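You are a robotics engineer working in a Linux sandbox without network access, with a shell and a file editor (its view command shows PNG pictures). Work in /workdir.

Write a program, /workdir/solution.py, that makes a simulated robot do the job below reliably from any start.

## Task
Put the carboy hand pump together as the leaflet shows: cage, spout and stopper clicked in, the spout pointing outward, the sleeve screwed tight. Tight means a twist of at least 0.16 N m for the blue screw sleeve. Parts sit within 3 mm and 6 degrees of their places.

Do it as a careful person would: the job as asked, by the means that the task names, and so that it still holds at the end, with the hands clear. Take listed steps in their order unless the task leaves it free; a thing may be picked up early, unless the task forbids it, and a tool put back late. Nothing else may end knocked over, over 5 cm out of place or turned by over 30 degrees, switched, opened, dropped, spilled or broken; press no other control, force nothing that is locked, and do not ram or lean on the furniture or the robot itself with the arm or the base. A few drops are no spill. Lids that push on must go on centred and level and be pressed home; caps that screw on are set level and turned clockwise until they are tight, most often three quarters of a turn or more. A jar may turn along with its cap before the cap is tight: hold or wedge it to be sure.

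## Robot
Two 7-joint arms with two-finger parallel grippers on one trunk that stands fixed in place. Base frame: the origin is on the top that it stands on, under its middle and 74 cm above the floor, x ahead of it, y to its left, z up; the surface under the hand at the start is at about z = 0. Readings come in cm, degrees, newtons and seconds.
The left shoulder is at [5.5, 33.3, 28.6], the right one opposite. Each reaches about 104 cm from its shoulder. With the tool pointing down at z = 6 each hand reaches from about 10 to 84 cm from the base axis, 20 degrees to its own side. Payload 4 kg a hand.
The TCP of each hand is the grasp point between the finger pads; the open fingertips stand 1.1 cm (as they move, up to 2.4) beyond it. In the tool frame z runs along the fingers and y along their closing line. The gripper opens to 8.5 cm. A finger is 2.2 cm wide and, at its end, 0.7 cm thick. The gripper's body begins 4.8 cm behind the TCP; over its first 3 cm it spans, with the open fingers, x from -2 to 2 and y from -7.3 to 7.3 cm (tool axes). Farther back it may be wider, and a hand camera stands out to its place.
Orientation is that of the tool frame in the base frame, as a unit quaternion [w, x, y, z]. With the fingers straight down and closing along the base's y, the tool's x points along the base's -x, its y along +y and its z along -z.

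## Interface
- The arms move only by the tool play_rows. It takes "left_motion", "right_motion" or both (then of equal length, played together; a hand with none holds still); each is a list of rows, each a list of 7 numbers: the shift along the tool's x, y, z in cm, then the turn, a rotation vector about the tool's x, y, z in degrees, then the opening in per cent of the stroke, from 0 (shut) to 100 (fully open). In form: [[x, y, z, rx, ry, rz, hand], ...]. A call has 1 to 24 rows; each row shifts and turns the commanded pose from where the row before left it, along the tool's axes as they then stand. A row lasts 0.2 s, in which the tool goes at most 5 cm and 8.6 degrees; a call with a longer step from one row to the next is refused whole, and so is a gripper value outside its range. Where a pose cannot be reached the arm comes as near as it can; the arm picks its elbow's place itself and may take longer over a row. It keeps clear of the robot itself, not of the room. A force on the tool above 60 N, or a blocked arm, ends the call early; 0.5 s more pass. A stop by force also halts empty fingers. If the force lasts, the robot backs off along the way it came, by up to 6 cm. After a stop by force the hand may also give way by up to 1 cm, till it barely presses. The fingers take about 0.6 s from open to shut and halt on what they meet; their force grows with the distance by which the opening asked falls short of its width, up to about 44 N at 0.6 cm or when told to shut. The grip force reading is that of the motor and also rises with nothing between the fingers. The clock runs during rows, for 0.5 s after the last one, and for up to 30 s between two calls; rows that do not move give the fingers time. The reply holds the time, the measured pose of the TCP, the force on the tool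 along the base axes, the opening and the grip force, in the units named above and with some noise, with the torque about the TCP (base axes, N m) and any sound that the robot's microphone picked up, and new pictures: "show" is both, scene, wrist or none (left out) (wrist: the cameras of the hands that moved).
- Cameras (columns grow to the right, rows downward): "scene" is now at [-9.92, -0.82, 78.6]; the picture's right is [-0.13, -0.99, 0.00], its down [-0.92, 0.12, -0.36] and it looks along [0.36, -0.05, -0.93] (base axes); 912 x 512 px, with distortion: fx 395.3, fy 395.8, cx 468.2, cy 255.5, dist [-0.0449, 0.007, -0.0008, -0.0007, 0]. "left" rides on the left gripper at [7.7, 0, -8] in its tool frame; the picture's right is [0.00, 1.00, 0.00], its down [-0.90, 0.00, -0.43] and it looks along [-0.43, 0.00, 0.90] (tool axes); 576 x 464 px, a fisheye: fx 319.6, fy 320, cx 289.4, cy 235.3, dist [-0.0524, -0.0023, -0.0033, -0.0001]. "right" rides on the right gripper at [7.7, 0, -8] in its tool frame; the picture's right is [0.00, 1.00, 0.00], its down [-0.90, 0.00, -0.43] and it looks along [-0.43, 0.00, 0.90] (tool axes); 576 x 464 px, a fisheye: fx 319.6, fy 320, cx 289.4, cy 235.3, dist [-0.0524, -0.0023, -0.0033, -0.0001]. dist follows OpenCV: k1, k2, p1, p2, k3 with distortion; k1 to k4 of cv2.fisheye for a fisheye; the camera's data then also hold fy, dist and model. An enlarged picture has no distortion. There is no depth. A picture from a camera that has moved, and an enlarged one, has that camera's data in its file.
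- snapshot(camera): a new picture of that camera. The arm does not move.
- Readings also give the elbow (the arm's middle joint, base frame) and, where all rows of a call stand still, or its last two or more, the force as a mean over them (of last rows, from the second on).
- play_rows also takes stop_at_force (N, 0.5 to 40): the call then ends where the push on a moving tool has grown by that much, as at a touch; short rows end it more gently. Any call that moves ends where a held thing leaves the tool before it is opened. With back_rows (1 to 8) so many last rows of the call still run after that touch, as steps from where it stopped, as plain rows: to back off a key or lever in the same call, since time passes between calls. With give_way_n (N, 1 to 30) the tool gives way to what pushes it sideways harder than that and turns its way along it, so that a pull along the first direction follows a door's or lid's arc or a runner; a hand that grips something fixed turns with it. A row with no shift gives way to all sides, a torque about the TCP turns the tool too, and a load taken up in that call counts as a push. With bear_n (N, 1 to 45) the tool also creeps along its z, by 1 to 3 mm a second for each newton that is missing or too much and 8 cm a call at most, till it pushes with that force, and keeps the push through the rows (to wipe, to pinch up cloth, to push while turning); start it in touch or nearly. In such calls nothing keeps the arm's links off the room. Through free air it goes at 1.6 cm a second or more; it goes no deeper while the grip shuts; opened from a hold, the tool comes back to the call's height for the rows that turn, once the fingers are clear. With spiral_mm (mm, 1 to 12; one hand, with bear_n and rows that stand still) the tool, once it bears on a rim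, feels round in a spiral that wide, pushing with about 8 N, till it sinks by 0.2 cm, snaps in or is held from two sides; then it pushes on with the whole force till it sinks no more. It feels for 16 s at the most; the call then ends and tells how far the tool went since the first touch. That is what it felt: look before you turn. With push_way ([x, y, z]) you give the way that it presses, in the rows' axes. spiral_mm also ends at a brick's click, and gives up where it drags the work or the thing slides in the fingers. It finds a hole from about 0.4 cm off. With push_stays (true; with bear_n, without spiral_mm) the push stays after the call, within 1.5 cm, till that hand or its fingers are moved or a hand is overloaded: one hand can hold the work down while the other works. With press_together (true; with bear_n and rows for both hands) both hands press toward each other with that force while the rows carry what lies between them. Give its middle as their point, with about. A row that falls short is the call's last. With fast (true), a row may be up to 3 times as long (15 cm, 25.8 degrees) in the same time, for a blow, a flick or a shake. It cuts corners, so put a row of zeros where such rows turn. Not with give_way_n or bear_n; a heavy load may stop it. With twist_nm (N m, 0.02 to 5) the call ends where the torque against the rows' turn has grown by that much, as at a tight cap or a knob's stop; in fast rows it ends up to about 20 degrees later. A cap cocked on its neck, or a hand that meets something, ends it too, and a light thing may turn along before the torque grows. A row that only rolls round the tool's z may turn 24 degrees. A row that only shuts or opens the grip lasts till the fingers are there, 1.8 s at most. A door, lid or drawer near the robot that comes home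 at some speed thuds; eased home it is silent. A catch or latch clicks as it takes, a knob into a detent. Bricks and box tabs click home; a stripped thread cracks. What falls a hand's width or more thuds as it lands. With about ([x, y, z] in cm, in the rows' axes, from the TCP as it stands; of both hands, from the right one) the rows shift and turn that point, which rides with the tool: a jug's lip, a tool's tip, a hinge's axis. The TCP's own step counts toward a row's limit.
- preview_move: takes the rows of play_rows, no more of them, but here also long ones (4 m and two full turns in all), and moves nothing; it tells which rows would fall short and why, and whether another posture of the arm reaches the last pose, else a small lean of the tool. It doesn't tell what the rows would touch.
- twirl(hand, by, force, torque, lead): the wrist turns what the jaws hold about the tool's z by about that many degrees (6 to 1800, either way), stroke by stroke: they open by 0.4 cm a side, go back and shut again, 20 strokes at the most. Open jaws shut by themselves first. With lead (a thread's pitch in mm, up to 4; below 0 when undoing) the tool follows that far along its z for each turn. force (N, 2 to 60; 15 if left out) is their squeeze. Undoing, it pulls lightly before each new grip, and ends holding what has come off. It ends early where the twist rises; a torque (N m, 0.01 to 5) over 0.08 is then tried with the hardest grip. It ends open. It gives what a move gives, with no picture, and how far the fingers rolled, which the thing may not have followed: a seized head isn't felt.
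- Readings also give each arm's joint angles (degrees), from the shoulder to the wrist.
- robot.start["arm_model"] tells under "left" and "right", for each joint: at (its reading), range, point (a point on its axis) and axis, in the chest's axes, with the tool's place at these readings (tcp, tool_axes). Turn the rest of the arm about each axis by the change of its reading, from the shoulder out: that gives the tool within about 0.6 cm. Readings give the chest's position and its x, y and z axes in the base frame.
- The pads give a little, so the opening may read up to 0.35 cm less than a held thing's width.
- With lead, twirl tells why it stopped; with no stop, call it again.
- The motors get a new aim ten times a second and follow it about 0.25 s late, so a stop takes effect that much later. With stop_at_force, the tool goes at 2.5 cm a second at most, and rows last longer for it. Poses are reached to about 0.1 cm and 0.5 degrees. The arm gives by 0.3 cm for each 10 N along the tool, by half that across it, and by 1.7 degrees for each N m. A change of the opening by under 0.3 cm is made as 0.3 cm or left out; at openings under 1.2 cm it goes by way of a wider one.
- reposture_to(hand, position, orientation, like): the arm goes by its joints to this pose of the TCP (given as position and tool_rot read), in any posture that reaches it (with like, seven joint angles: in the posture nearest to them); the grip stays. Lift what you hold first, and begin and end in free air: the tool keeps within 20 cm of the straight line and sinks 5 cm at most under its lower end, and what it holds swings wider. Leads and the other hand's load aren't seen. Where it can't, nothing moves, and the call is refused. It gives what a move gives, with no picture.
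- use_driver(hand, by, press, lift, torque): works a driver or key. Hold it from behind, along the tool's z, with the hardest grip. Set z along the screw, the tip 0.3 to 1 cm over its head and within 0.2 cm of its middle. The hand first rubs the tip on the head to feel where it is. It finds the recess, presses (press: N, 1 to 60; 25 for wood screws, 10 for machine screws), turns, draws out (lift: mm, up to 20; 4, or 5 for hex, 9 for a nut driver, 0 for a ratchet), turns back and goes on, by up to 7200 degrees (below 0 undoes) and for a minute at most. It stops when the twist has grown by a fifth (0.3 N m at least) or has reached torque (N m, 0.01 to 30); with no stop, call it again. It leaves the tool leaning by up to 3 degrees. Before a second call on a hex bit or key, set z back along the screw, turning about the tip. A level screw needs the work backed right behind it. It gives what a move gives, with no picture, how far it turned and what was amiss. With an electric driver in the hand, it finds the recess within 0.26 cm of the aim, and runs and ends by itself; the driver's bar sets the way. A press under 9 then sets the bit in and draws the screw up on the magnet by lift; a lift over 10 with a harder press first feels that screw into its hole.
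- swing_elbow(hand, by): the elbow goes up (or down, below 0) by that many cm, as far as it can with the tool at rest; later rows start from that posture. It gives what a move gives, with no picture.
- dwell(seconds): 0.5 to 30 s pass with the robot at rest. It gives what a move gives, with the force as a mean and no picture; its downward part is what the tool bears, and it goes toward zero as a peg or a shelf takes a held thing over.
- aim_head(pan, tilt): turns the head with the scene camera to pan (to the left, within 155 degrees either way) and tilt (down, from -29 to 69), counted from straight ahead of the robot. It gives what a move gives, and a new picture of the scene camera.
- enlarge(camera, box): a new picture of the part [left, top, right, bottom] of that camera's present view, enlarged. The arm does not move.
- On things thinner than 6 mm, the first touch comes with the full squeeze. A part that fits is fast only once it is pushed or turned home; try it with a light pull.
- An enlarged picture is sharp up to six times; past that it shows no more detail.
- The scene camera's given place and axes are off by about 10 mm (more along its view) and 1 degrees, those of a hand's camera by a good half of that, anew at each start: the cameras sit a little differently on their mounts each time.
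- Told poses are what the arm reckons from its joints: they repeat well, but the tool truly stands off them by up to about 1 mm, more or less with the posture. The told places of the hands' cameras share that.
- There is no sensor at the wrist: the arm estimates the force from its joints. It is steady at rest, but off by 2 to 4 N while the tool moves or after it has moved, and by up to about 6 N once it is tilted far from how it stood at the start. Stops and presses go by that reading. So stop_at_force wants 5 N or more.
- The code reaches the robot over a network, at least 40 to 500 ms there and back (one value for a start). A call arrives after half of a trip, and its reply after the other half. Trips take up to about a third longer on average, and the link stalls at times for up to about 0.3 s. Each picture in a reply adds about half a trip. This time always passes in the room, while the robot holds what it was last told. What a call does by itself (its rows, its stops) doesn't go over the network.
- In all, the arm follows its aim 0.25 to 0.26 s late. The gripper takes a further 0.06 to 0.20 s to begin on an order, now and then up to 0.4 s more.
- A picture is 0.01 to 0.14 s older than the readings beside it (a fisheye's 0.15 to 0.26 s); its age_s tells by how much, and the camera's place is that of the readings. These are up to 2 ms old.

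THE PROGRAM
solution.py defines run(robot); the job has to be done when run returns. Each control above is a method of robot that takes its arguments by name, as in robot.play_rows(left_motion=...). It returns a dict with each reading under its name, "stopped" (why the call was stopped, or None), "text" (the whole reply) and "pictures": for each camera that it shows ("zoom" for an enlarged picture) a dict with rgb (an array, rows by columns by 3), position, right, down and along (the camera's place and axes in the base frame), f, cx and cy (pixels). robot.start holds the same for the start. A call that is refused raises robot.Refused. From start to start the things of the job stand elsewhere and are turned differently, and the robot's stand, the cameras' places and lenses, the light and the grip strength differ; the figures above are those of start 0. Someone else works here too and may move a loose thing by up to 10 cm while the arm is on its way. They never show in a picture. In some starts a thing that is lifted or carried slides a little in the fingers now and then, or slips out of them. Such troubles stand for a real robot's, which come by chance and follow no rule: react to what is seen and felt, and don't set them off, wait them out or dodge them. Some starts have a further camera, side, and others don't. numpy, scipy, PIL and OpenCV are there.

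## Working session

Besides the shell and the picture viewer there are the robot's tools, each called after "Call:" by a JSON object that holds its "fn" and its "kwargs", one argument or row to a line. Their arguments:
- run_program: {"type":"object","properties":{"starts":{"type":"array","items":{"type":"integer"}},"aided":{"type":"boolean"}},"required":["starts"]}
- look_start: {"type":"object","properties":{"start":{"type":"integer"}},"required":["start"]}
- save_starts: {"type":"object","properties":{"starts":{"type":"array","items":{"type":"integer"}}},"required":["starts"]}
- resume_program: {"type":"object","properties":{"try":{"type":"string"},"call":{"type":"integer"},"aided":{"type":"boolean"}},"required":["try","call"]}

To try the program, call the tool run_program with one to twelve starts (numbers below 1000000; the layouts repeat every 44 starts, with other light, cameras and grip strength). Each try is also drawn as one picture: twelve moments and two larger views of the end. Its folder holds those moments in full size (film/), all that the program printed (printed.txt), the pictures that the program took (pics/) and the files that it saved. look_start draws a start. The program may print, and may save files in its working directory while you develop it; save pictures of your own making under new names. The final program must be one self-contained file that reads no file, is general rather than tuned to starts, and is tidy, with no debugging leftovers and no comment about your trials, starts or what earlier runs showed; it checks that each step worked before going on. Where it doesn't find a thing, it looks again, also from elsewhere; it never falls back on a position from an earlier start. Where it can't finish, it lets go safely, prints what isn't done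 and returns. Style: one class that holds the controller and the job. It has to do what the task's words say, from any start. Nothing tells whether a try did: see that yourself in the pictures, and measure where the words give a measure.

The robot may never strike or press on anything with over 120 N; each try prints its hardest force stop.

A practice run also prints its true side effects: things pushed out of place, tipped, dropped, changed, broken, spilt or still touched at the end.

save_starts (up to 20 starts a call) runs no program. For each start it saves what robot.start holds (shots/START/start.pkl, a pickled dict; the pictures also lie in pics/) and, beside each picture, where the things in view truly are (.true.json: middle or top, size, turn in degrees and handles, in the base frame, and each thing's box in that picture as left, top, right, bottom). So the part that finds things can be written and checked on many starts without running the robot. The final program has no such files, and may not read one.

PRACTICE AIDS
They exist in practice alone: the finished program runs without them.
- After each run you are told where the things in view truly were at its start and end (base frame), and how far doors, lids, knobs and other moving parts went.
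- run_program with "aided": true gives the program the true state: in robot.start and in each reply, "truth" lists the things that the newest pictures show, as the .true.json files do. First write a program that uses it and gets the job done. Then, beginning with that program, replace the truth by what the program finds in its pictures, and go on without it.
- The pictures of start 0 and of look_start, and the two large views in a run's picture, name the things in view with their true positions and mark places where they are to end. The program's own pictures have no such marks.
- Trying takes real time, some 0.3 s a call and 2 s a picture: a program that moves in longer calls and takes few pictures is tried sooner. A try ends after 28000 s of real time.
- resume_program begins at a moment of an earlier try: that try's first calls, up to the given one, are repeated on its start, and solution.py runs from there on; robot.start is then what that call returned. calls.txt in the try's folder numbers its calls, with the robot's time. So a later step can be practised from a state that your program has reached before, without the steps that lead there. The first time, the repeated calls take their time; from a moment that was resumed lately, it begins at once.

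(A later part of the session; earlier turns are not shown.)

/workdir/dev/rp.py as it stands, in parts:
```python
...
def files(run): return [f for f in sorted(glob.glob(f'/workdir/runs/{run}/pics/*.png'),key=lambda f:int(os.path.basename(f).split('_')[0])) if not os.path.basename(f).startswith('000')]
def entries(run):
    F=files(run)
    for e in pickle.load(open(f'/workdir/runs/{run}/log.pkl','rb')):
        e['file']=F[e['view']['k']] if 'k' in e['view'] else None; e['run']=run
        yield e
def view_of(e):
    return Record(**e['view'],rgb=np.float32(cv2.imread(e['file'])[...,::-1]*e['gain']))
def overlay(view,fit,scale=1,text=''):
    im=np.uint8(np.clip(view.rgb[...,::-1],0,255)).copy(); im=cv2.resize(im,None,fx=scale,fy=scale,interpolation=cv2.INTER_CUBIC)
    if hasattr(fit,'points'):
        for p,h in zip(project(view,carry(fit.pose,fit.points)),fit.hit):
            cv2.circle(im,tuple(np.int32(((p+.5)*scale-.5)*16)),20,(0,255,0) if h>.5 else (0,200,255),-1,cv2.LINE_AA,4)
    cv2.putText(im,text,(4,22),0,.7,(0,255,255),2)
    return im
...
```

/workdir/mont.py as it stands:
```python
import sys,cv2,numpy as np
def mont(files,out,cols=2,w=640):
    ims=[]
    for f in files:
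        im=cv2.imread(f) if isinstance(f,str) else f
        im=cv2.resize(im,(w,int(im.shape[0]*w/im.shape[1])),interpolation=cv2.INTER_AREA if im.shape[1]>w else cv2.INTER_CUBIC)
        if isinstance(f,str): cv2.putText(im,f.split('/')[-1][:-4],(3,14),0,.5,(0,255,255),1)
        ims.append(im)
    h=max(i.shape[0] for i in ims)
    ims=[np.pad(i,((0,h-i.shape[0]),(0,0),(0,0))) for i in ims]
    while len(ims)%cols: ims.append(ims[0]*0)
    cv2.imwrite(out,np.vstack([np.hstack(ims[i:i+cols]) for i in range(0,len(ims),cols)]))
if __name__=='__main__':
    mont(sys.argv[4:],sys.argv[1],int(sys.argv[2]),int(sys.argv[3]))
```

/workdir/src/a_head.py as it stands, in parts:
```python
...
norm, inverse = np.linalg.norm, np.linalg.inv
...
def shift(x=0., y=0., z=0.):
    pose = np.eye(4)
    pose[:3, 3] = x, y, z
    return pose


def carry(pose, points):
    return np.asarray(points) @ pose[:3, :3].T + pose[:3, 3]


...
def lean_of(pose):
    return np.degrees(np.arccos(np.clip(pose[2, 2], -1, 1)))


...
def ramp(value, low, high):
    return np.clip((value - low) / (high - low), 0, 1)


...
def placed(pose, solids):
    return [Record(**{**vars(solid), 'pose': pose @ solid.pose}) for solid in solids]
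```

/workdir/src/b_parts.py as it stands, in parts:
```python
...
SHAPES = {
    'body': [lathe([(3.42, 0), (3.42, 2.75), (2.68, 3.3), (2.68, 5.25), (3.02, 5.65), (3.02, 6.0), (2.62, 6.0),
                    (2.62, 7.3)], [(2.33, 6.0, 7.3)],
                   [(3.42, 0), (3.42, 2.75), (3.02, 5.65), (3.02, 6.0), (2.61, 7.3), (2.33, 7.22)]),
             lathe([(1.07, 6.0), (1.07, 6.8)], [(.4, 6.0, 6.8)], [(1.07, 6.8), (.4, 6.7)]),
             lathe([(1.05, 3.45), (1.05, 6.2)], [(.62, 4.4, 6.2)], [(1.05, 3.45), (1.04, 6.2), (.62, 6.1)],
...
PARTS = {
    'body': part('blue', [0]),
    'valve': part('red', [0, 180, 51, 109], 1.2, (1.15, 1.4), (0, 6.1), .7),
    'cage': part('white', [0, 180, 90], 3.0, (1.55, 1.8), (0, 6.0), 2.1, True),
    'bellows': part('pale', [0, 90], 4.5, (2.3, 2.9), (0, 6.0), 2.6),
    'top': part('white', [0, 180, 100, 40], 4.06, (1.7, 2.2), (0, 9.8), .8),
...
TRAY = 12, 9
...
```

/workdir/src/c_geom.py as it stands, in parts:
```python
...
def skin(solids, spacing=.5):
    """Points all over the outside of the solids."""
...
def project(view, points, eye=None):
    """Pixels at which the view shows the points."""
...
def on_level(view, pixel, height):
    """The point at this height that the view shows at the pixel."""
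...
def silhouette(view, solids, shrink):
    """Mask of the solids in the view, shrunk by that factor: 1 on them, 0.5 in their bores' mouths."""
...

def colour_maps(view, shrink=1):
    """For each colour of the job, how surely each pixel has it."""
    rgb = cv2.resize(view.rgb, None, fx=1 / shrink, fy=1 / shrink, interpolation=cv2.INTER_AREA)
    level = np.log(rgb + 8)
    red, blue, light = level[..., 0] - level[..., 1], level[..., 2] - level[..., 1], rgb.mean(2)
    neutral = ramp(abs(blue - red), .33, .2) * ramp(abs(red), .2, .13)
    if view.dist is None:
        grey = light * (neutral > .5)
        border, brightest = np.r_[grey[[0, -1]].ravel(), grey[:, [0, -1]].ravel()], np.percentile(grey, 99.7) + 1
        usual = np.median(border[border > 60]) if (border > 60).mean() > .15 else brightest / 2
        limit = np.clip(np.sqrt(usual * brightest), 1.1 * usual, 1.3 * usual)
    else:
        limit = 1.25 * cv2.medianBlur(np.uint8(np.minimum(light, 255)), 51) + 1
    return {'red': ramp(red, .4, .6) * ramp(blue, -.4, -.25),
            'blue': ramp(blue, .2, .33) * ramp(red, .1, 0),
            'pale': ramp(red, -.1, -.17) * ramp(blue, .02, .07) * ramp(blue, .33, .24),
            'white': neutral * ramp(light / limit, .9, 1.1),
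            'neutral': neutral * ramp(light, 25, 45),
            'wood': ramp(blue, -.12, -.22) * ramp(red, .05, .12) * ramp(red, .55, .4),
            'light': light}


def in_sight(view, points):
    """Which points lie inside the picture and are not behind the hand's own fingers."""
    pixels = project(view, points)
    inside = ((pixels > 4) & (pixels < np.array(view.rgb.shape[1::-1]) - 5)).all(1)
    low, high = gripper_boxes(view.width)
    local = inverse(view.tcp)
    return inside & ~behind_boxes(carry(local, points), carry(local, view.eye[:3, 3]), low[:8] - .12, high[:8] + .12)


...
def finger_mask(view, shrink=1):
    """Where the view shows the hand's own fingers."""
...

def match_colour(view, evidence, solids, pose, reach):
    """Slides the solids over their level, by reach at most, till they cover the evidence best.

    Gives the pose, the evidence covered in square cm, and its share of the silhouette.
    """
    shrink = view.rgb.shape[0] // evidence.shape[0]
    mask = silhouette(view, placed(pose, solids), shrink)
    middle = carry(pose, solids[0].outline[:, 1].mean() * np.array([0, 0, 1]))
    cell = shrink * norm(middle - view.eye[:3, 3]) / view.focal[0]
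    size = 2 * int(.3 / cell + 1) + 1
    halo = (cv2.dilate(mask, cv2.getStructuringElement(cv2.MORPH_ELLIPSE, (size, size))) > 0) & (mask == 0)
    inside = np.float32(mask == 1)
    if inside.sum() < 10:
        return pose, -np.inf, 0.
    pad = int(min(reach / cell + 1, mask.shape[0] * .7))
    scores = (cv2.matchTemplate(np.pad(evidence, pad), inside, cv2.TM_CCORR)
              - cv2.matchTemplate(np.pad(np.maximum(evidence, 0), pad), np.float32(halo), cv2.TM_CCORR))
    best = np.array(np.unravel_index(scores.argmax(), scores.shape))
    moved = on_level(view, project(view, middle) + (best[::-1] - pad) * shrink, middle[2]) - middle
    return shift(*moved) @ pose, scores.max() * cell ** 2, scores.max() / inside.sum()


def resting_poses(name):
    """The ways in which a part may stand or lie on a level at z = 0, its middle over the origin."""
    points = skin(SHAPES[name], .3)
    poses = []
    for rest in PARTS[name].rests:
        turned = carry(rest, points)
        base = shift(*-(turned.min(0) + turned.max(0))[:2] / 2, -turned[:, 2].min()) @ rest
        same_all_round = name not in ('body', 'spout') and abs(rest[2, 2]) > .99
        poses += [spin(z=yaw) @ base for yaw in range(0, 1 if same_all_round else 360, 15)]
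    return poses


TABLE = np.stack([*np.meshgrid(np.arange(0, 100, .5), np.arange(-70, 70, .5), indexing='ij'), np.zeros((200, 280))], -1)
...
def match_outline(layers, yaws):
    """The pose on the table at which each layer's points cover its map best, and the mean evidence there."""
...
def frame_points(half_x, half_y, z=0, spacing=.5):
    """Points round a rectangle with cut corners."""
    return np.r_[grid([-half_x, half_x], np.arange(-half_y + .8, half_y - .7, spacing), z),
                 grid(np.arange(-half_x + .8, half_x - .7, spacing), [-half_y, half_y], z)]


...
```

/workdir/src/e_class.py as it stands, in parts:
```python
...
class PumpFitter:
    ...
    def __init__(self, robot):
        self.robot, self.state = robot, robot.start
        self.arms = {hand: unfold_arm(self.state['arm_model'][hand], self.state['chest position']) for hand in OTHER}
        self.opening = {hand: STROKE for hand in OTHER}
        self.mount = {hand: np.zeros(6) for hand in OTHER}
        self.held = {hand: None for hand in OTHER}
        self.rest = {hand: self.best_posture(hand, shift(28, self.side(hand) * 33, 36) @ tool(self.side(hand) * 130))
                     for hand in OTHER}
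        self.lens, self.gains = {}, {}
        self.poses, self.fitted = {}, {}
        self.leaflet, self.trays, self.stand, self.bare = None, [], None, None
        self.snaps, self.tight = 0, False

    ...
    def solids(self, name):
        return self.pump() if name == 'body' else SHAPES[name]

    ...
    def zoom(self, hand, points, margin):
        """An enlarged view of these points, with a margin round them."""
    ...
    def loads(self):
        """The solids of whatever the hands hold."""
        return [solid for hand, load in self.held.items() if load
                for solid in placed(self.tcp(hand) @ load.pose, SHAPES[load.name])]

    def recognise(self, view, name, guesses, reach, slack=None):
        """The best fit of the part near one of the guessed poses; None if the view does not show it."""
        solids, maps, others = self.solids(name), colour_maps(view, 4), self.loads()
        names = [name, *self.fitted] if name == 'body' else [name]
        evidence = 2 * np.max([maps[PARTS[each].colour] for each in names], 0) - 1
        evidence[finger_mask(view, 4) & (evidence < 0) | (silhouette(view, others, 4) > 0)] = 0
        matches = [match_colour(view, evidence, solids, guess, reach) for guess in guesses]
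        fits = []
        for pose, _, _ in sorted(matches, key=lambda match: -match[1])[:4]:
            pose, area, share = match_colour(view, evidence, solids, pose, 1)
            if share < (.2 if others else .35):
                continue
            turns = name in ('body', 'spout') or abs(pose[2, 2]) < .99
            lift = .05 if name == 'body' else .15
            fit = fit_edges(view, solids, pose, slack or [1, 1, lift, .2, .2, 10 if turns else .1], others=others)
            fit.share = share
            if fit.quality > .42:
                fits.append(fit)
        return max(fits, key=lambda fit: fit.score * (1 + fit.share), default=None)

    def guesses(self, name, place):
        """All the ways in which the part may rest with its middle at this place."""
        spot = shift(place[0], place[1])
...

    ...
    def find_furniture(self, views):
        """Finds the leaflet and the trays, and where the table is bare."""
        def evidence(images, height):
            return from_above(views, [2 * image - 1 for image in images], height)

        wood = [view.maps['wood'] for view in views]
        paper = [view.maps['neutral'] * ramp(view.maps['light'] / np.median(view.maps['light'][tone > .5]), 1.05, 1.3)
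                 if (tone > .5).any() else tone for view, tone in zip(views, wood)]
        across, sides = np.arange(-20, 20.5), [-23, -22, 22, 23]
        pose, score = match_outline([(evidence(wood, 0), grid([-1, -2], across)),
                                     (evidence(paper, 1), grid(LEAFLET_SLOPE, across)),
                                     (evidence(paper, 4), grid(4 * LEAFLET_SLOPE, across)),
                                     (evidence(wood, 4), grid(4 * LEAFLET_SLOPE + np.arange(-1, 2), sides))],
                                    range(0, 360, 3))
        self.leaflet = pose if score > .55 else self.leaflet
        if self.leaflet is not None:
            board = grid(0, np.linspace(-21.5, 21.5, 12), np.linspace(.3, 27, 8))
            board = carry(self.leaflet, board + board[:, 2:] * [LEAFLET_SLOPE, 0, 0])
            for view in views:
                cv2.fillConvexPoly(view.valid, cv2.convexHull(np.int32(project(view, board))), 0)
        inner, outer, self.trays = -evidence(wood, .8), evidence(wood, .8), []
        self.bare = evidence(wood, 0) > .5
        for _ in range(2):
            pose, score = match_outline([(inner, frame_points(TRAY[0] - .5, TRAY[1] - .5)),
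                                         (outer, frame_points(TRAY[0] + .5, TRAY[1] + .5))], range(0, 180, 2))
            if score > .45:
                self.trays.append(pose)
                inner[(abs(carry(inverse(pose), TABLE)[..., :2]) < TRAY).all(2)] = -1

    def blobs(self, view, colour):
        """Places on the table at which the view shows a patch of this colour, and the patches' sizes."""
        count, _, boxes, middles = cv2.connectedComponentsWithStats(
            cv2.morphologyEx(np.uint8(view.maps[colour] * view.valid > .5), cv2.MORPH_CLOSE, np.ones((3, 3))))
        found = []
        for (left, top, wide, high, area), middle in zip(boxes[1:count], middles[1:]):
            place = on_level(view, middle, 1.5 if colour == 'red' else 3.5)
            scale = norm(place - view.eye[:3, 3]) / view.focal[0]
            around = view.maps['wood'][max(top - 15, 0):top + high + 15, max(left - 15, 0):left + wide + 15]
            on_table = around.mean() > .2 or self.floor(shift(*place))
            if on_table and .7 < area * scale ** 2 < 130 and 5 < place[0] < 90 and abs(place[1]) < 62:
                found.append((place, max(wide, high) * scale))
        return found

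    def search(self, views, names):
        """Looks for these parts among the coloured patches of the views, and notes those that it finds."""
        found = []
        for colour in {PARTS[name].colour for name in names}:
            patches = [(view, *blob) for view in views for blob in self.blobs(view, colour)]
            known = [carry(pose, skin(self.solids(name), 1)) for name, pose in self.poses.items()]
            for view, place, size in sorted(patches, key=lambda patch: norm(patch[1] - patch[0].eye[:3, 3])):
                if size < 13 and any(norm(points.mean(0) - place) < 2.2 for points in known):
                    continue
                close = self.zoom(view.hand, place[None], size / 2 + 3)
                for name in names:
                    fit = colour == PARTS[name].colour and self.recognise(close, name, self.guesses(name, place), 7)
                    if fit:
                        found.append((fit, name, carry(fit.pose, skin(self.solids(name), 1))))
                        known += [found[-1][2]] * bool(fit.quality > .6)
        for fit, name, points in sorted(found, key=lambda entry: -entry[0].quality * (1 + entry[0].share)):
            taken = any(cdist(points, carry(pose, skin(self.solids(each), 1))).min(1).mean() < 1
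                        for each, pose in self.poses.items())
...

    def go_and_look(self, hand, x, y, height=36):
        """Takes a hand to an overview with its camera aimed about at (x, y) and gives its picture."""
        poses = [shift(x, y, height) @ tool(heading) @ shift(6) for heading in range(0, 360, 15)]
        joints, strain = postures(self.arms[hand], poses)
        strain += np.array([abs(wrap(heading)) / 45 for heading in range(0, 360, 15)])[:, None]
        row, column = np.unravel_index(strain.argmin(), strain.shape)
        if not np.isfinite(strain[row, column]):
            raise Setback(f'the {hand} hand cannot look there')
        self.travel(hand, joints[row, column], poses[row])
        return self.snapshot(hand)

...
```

View /workdir/m.png

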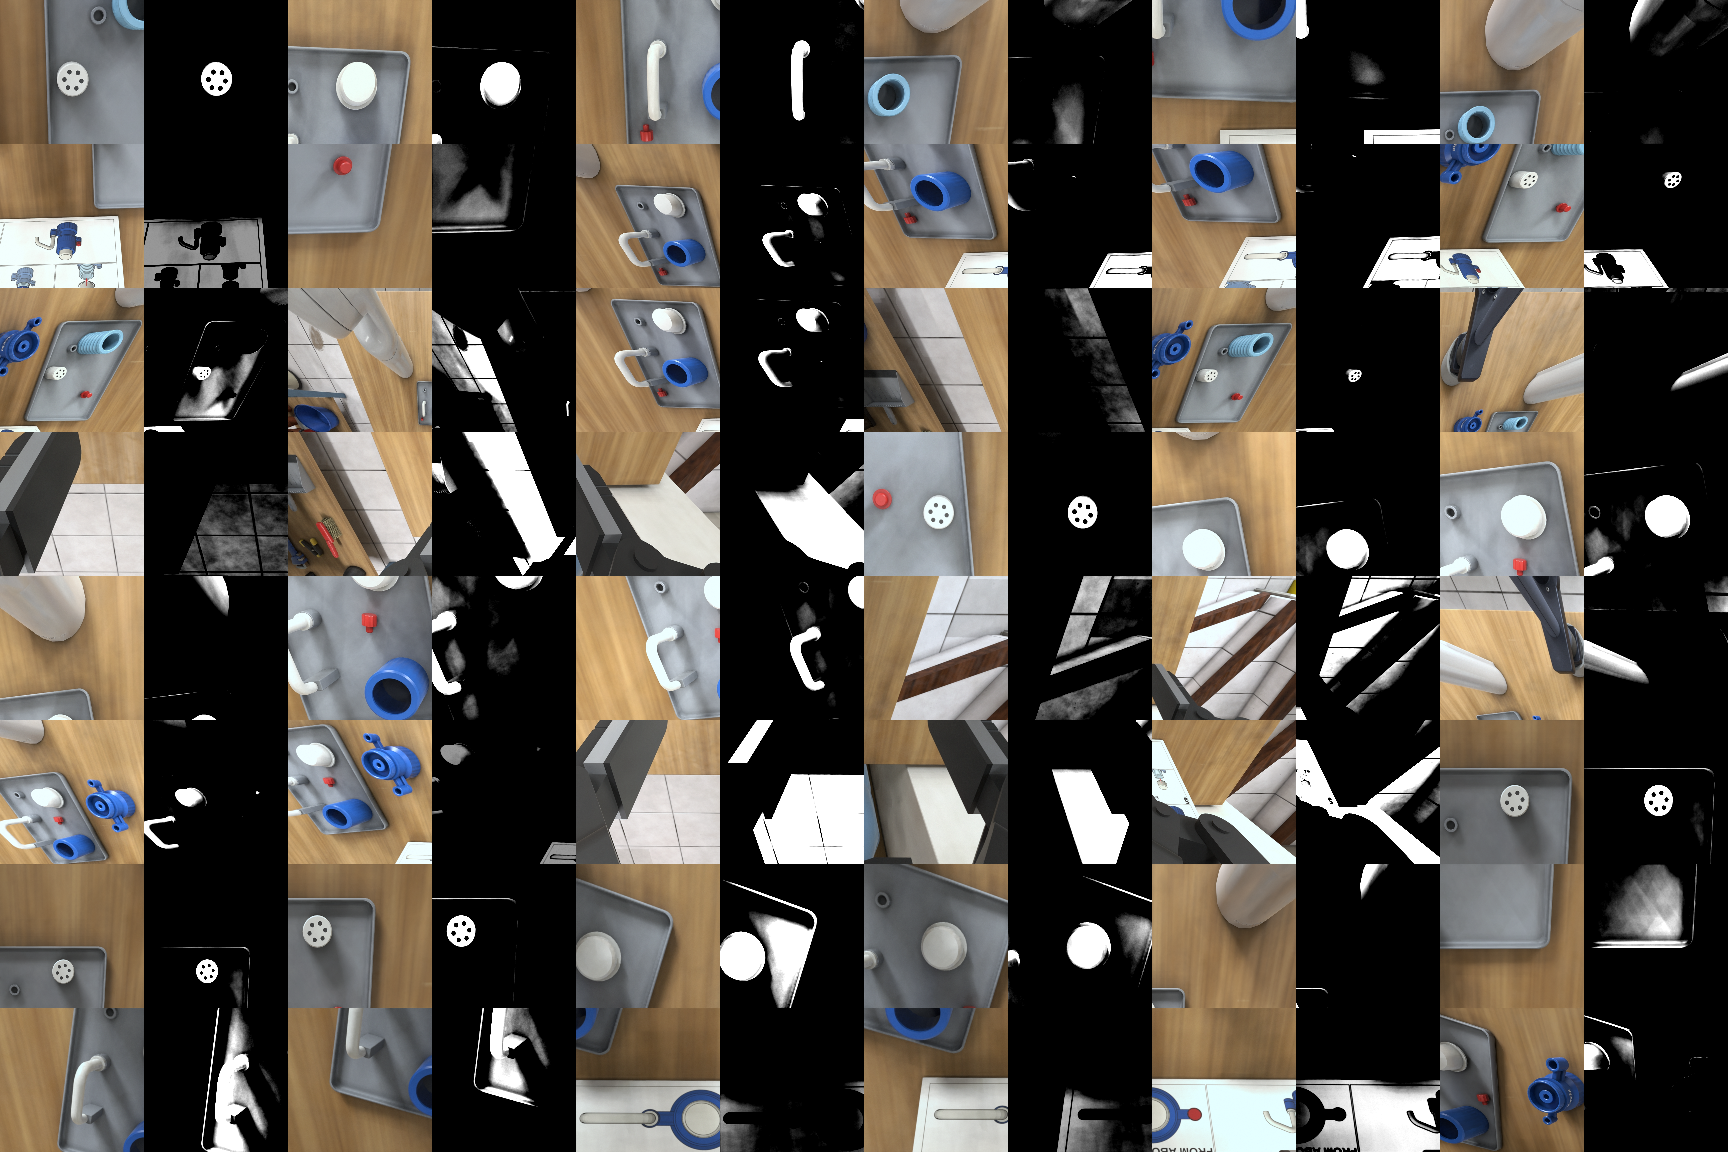

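```bash
cd /workdir; python3 - <<'E'
s=open('src/c_geom.py').read()
a=s.index('def colour_maps'); b=s.index('def in_sight')
s=s[:a]+'''def colour_maps(view, shrink=1):
    """For each colour of the job, how surely each pixel has it. White comes in several degrees of brightness."""
    rgb = cv2.resize(view.rgb, None, fx=1 / shrink, fy=1 / shrink, interpolation=cv2.INTER_AREA)
    level = np.log(rgb + 8)
    red, blue, light = level[..., 0] - level[..., 1], level[..., 2] - level[..., 1], rgb.mean(2)
    neutral = ramp(abs(blue - red), .33, .2) * ramp(abs(red), .2, .13)
    return {'red': [ramp(red, .4, .6) * ramp(blue, -.4, -.25)],
            'blue': [ramp(blue, .2, .33) * ramp(red, .1, 0)],
            'pale': [ramp(red, -.1, -.17) * ramp(blue, .02, .07) * ramp(blue, .33, .24)],
            'white': [neutral * ramp(light / limit, .95, 1.05) for limit in (85, 105, 124, 145, 168, 194, 222)],
            'neutral': neutral, 'light': light,
            'wood': ramp(blue, -.12, -.22) * ramp(red, .05, .12) * ramp(red, .55, .4)}


'''+s[b:]
a=s.index('def match_colour'); b=s.index('def resting_poses')
s=s[:a]+'''def match_colour(view, maps, solids, pose, reach):
    """Slides the solids over their level, by reach at most, till they cover a patch of one of the maps best.

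    Gives the pose, the area covered in square cm less the misfit, and that as a share of the silhouette.
    """
    shrink = view.rgb.shape[0] // maps[0].shape[0]
    mask = silhouette(view, placed(pose, solids), shrink)
    middle = carry(pose, [0, 0, solids[0].outline[:, 1].mean()])
    cell = shrink * norm(middle - view.eye[:3, 3]) / view.focal[0]
    area = np.sum(mask == 1)
    if area < 10:
        return pose, -np.inf, 0.
    size = 2 * int(.4 / cell + 1) + 1
    near = cv2.dilate(np.uint8(mask > 0), cv2.getStructuringElement(cv2.MORPH_ELLIPSE, (size, size)))
    left, top, wide, high = cv2.boundingRect(near)
    template = np.float32(2 * (mask == 1) - 1.5 * (near > mask * 2))[top:top + high, left:left + wide]
    pad = int(min(reach / cell + 1, mask.shape[0] * .7))
    scores = np.max([cv2.matchTemplate(np.pad(image, pad)[top:top + high + 2 * pad, left:left + wide + 2 * pad],
                                       template, cv2.TM_CCORR) for image in maps], 0) - area
    best = np.array(np.unravel_index(scores.argmax(), scores.shape))
    moved = on_level(view, project(view, middle) + (best[::-1] - pad) * shrink, middle[2]) - middle
    return shift(*moved) @ pose, scores.max() * cell ** 2, scores.max() / area


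'''+s[b:]
open('src/c_geom.py','w').write(s)
s=open('src/e_class.py').read()
a=s.index("        names = [name, *self.fitted] if name == 'body'"); b=s.index("        matches = [match_colour")
s=s[:a]+'''        evidence = maps[PARTS[name].colour]
        if name == 'body':
            others += [solid for each, seat in self.fitted.items() if PARTS[each].colour != 'blue'
                       for solid in placed(guesses[0] @ seat, SHAPES[each])]
        hidden = .5 * np.float32(finger_mask(view, 4) | (silhouette(view, others, 4) > 0))
        evidence = [np.maximum(image, hidden) for image in evidence]
'''+s[b:]
s=s.replace('''        solids, maps, others = self.solids(name), colour_maps(view, 4), self.loads()
        evidence = maps[PARTS[name].colour]
        if name == 'body':
            others += [solid for each, seat in self.fitted.items() if PARTS[each].colour != 'blue'
                       for solid in placed(guesses[0] @ seat, SHAPES[each])]
        hidden = .5 * np.float32(finger_mask(view, 4) | (silhouette(view, others, 4) > 0))
        evidence = [np.maximum(image, hidden) for image in evidence]
        matches = [match_colour(view, evidence, solids, guess, reach) for guess in guesses]
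''','''        solids, maps, others = self.solids(name), colour_maps(view, 4), self.loads()
        blind = .5 * np.float32(finger_mask(view, 4) | (silhouette(view, others, 4) > 0))
        evidence = [np.maximum(image, blind) for image in maps[PARTS[name].colour]]
        if name == 'body' and self.fitted:
            evidence = [np.max([image, *evidence, *maps['red'], *maps['pale']], 0) for image in maps['white']]
        matches = [match_colour(view, evidence, solids, guess, reach) for guess in guesses]
''')
s=s.replace("if share < (.2 if others else .35):","if share < .15:")
a=s.index("        inner, outer, self.trays ="); b=s.index("    def go_and_look")
s=s[:a]+'''        inner, outer, self.trays = -evidence(wood, .8), evidence(wood, .8), []
        top = np.uint8(evidence(wood, 0) > .3)
        for _ in range(2):
            pose, score = match_outline(
                [(inner, np.vstack([frame_points(TRAY[0] - band, TRAY[1] - band) for band in (.5, 1.5)])),
                 (outer, np.vstack([frame_points(TRAY[0] + band, TRAY[1] + band) for band in (.5, 1.5)]))],
                range(0, 180, 2))
            if score > .4:
                self.trays.append(pose)
                within = (abs(carry(inverse(pose), TABLE)[..., :2]) < TRAY).all(2)
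                inner[within], top[within] = -1, 1
        top = cv2.morphologyEx(top, cv2.MORPH_OPEN, np.ones((7, 7), np.uint8))
        self.top = cv2.morphologyEx(top, cv2.MORPH_CLOSE, np.ones((25, 25), np.uint8))

    def on_table(self, place):
        cell = np.int32(2 * (place[:2] - TABLE[0, 0, :2]))
        return (cell >= 0).all() and (cell < self.top.shape).all() and self.top[tuple(cell)]

    def patches(self, view, colour):
        """The patches of this colour that the view shows on the table: their places and sizes."""
        found = []
        for image in view.maps[colour]:
            mask = cv2.morphologyEx(np.uint8(image > .5), cv2.MORPH_CLOSE, np.ones((3, 3), np.uint8))
            count, labels, boxes, middles = cv2.connectedComponentsWithStats(mask)
            for label in range(1, count):
                place = on_level(view, middles[label], 1.5 if colour == 'red' else 3.5)
                scale = norm(place - view.eye[:3, 3]) / view.focal[0]
                area, size = boxes[label, 4] * scale ** 2, boxes[label, 2:4].max() * scale
                if not (.7 if colour == 'red' else 3) < area < 130 or size > 18 or not self.on_table(place):
                    continue
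                patch = labels == label
                near, far = (cv2.dilate(np.uint8(patch), np.ones((span, span), np.uint8)) for span in (3, 7))
                grey = view.maps['light'] * view.maps['neutral']
                stands_out = colour != 'white' or grey[patch].mean() > 1.22 * np.percentile(grey[far > near], 70)
                if stands_out and view.valid[patch].mean() > .6 and area > size * .6 * (colour == 'white'):
                    found.append(Record(view=view, place=place, size=size))
        return found

    def search(self, views, names):
        """Looks for these parts among the coloured patches of the views, and notes those that it finds."""
        def points(name, pose):
            return carry(pose, skin(self.solids(name), 1))

        found = []
        for colour in sorted({PARTS[name].colour for name in names}):
            seen = [points(name, pose) for name, pose in self.poses.items()]
            for patch in sorted((patch for view in views for patch in self.patches(view, colour)),
                                key=lambda patch: norm(patch.place - patch.view.eye[:3, 3]) - patch.size):
                if any(norm(each - patch.place, axis=1).min() < min(2.2, 14 - patch.size) for each in seen):
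                    continue
                close = self.zoom(patch.view.hand, patch.place[None], patch.size / 2 + 3)
                for name in names:
                    fit = (colour == PARTS[name].colour
                           and self.recognise(close, name, self.guesses(name, patch.place), 7))
                    if fit and fit.quality > .56 and fit.share > .3:
                        found.append((fit, name))
                        seen.append(points(name, fit.pose))
        for fit, name in sorted(found, key=lambda entry: -entry[0].quality * (1 + entry[0].share)):
            if name not in self.poses and all(cdist(points(name, fit.pose), points(*entry)).min(1).mean() > 1
                                              for entry in self.poses.items()):
                self.poses[name] = fit.pose

'''+s[b:]
s=s.replace("self.stand, self.bare = None","self.stand, self.top = None")
open('src/e_class.py','w').write(s)
E
cat > dev/v3.py <<'E'
from rp import *
import time
class Off(PumpFitter):
    def __init__(s): s.held={}; s.fitted={}; s.poses={}; s.trays=[]
    def floor(s,p): return .4
d=Off(); ims=[]
for run in ('017_start0','017_start5','017_start13'):
    F=files(run); E=list(pickle.load(open(f'/workdir/runs/{run}/log.pkl','rb')))
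    ns=sorted({e['n'] for e in E}); Z=[f for f in F if 'zoom' in f]
    for e in E:
        e['file']=Z[ns.index(e['n'])]
        if PARTS[e['name']].colour=='white':
            v=view_of(e); place=on_level(v,(288,288),3); t=time.time()
            f=d.recognise(v,e['name'],d.guesses(e['name'],place),7)
            if f and f.quality>.5: print(run,e['n'],e['name'],f.pose[:3,3],round(lean_of(f.pose)),f'q {f.quality:.2f} sh {f.share:.2f} sc {f.score:.1f}',e['truth'][:3,3],f'{time.time()-t:.1f}s'); ims.append(overlay(v,f,1,e['name']))
mont(ims[:24],'/workdir/m.png',6,320)
E
cd dev; python3 v3.py
```

```text
017_start0 59 cage [24.12 21.83  0.39] 0 q 0.71 sh 0.70 sc 8.8 [24.2 21.7  0.4] 0.2s
017_start0 60 top [ 16.22 -15.23   0.52] 0 q 0.72 sh 0.94 sc 18.9 [ 16.1  -15.3    0.45] 0.4s
017_start0 61 spout [ 22.24 -23.2    0.48] 0 q 0.87 sh 0.74 sc 15.1 [ 22.25 -23.29   0.5 ] 0.4s
017_start0 67 top [ 16.01 -15.11   0.41] 0 q 0.73 sh 0.73 sc 18.3 [ 16.1  -15.3    0.45] 0.2s
017_start0 72 cage [  3.29 -45.04   1.9 ] 90 q 0.56 sh 0.45 sc 4.8 [24.2 21.7  0.4] 0.1s
017_start0 73 spout [ 22.1  -23.26   0.41] 0 q 0.71 sh 0.56 sc 12.4 [ 22.25 -23.29   0.5 ] 0.5s
017_start5 67 cage [24.57 17.55  0.4 ] 0 q 0.63 sh 0.71 sc 6.6 [24.5 17.6  0.4] 0.2s
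017_start5 69 top [ 22.32 -33.4    0.45] 0 q 0.58 sh 0.84 sc 10.1 [ 22.2  -33.5    0.45] 0.3s
017_start5 72 spout [ 27.84 -41.78   0.46] 0 q 0.63 sh 0.52 sc 8.8 [ 27.77 -41.73   0.5 ] 0.4s
017_start13 71 cage [21.05 18.99  0.41] 0 q 0.61 sh 0.65 sc 4.1 [21.1 19.   0.4] 0.2s
017_start13 72 top [ 22.26 -25.93   0.59] 0 q 0.67 sh 0.91 sc 14.4 [ 22.3  -25.8    0.45] 0.4s
017_start13 73 top [ 22.25 -25.93   0.59] 0 q 0.69 sh 0.89 sc 17.0 [ 22.3  -25.8    0.45] 0.3s
017_start13 83 top [ 22.25 -25.89   0.44] 0 q 0.68 sh 0.83 sc 15.2 [ 22.3  -25.8    0.45] 0.2s
```

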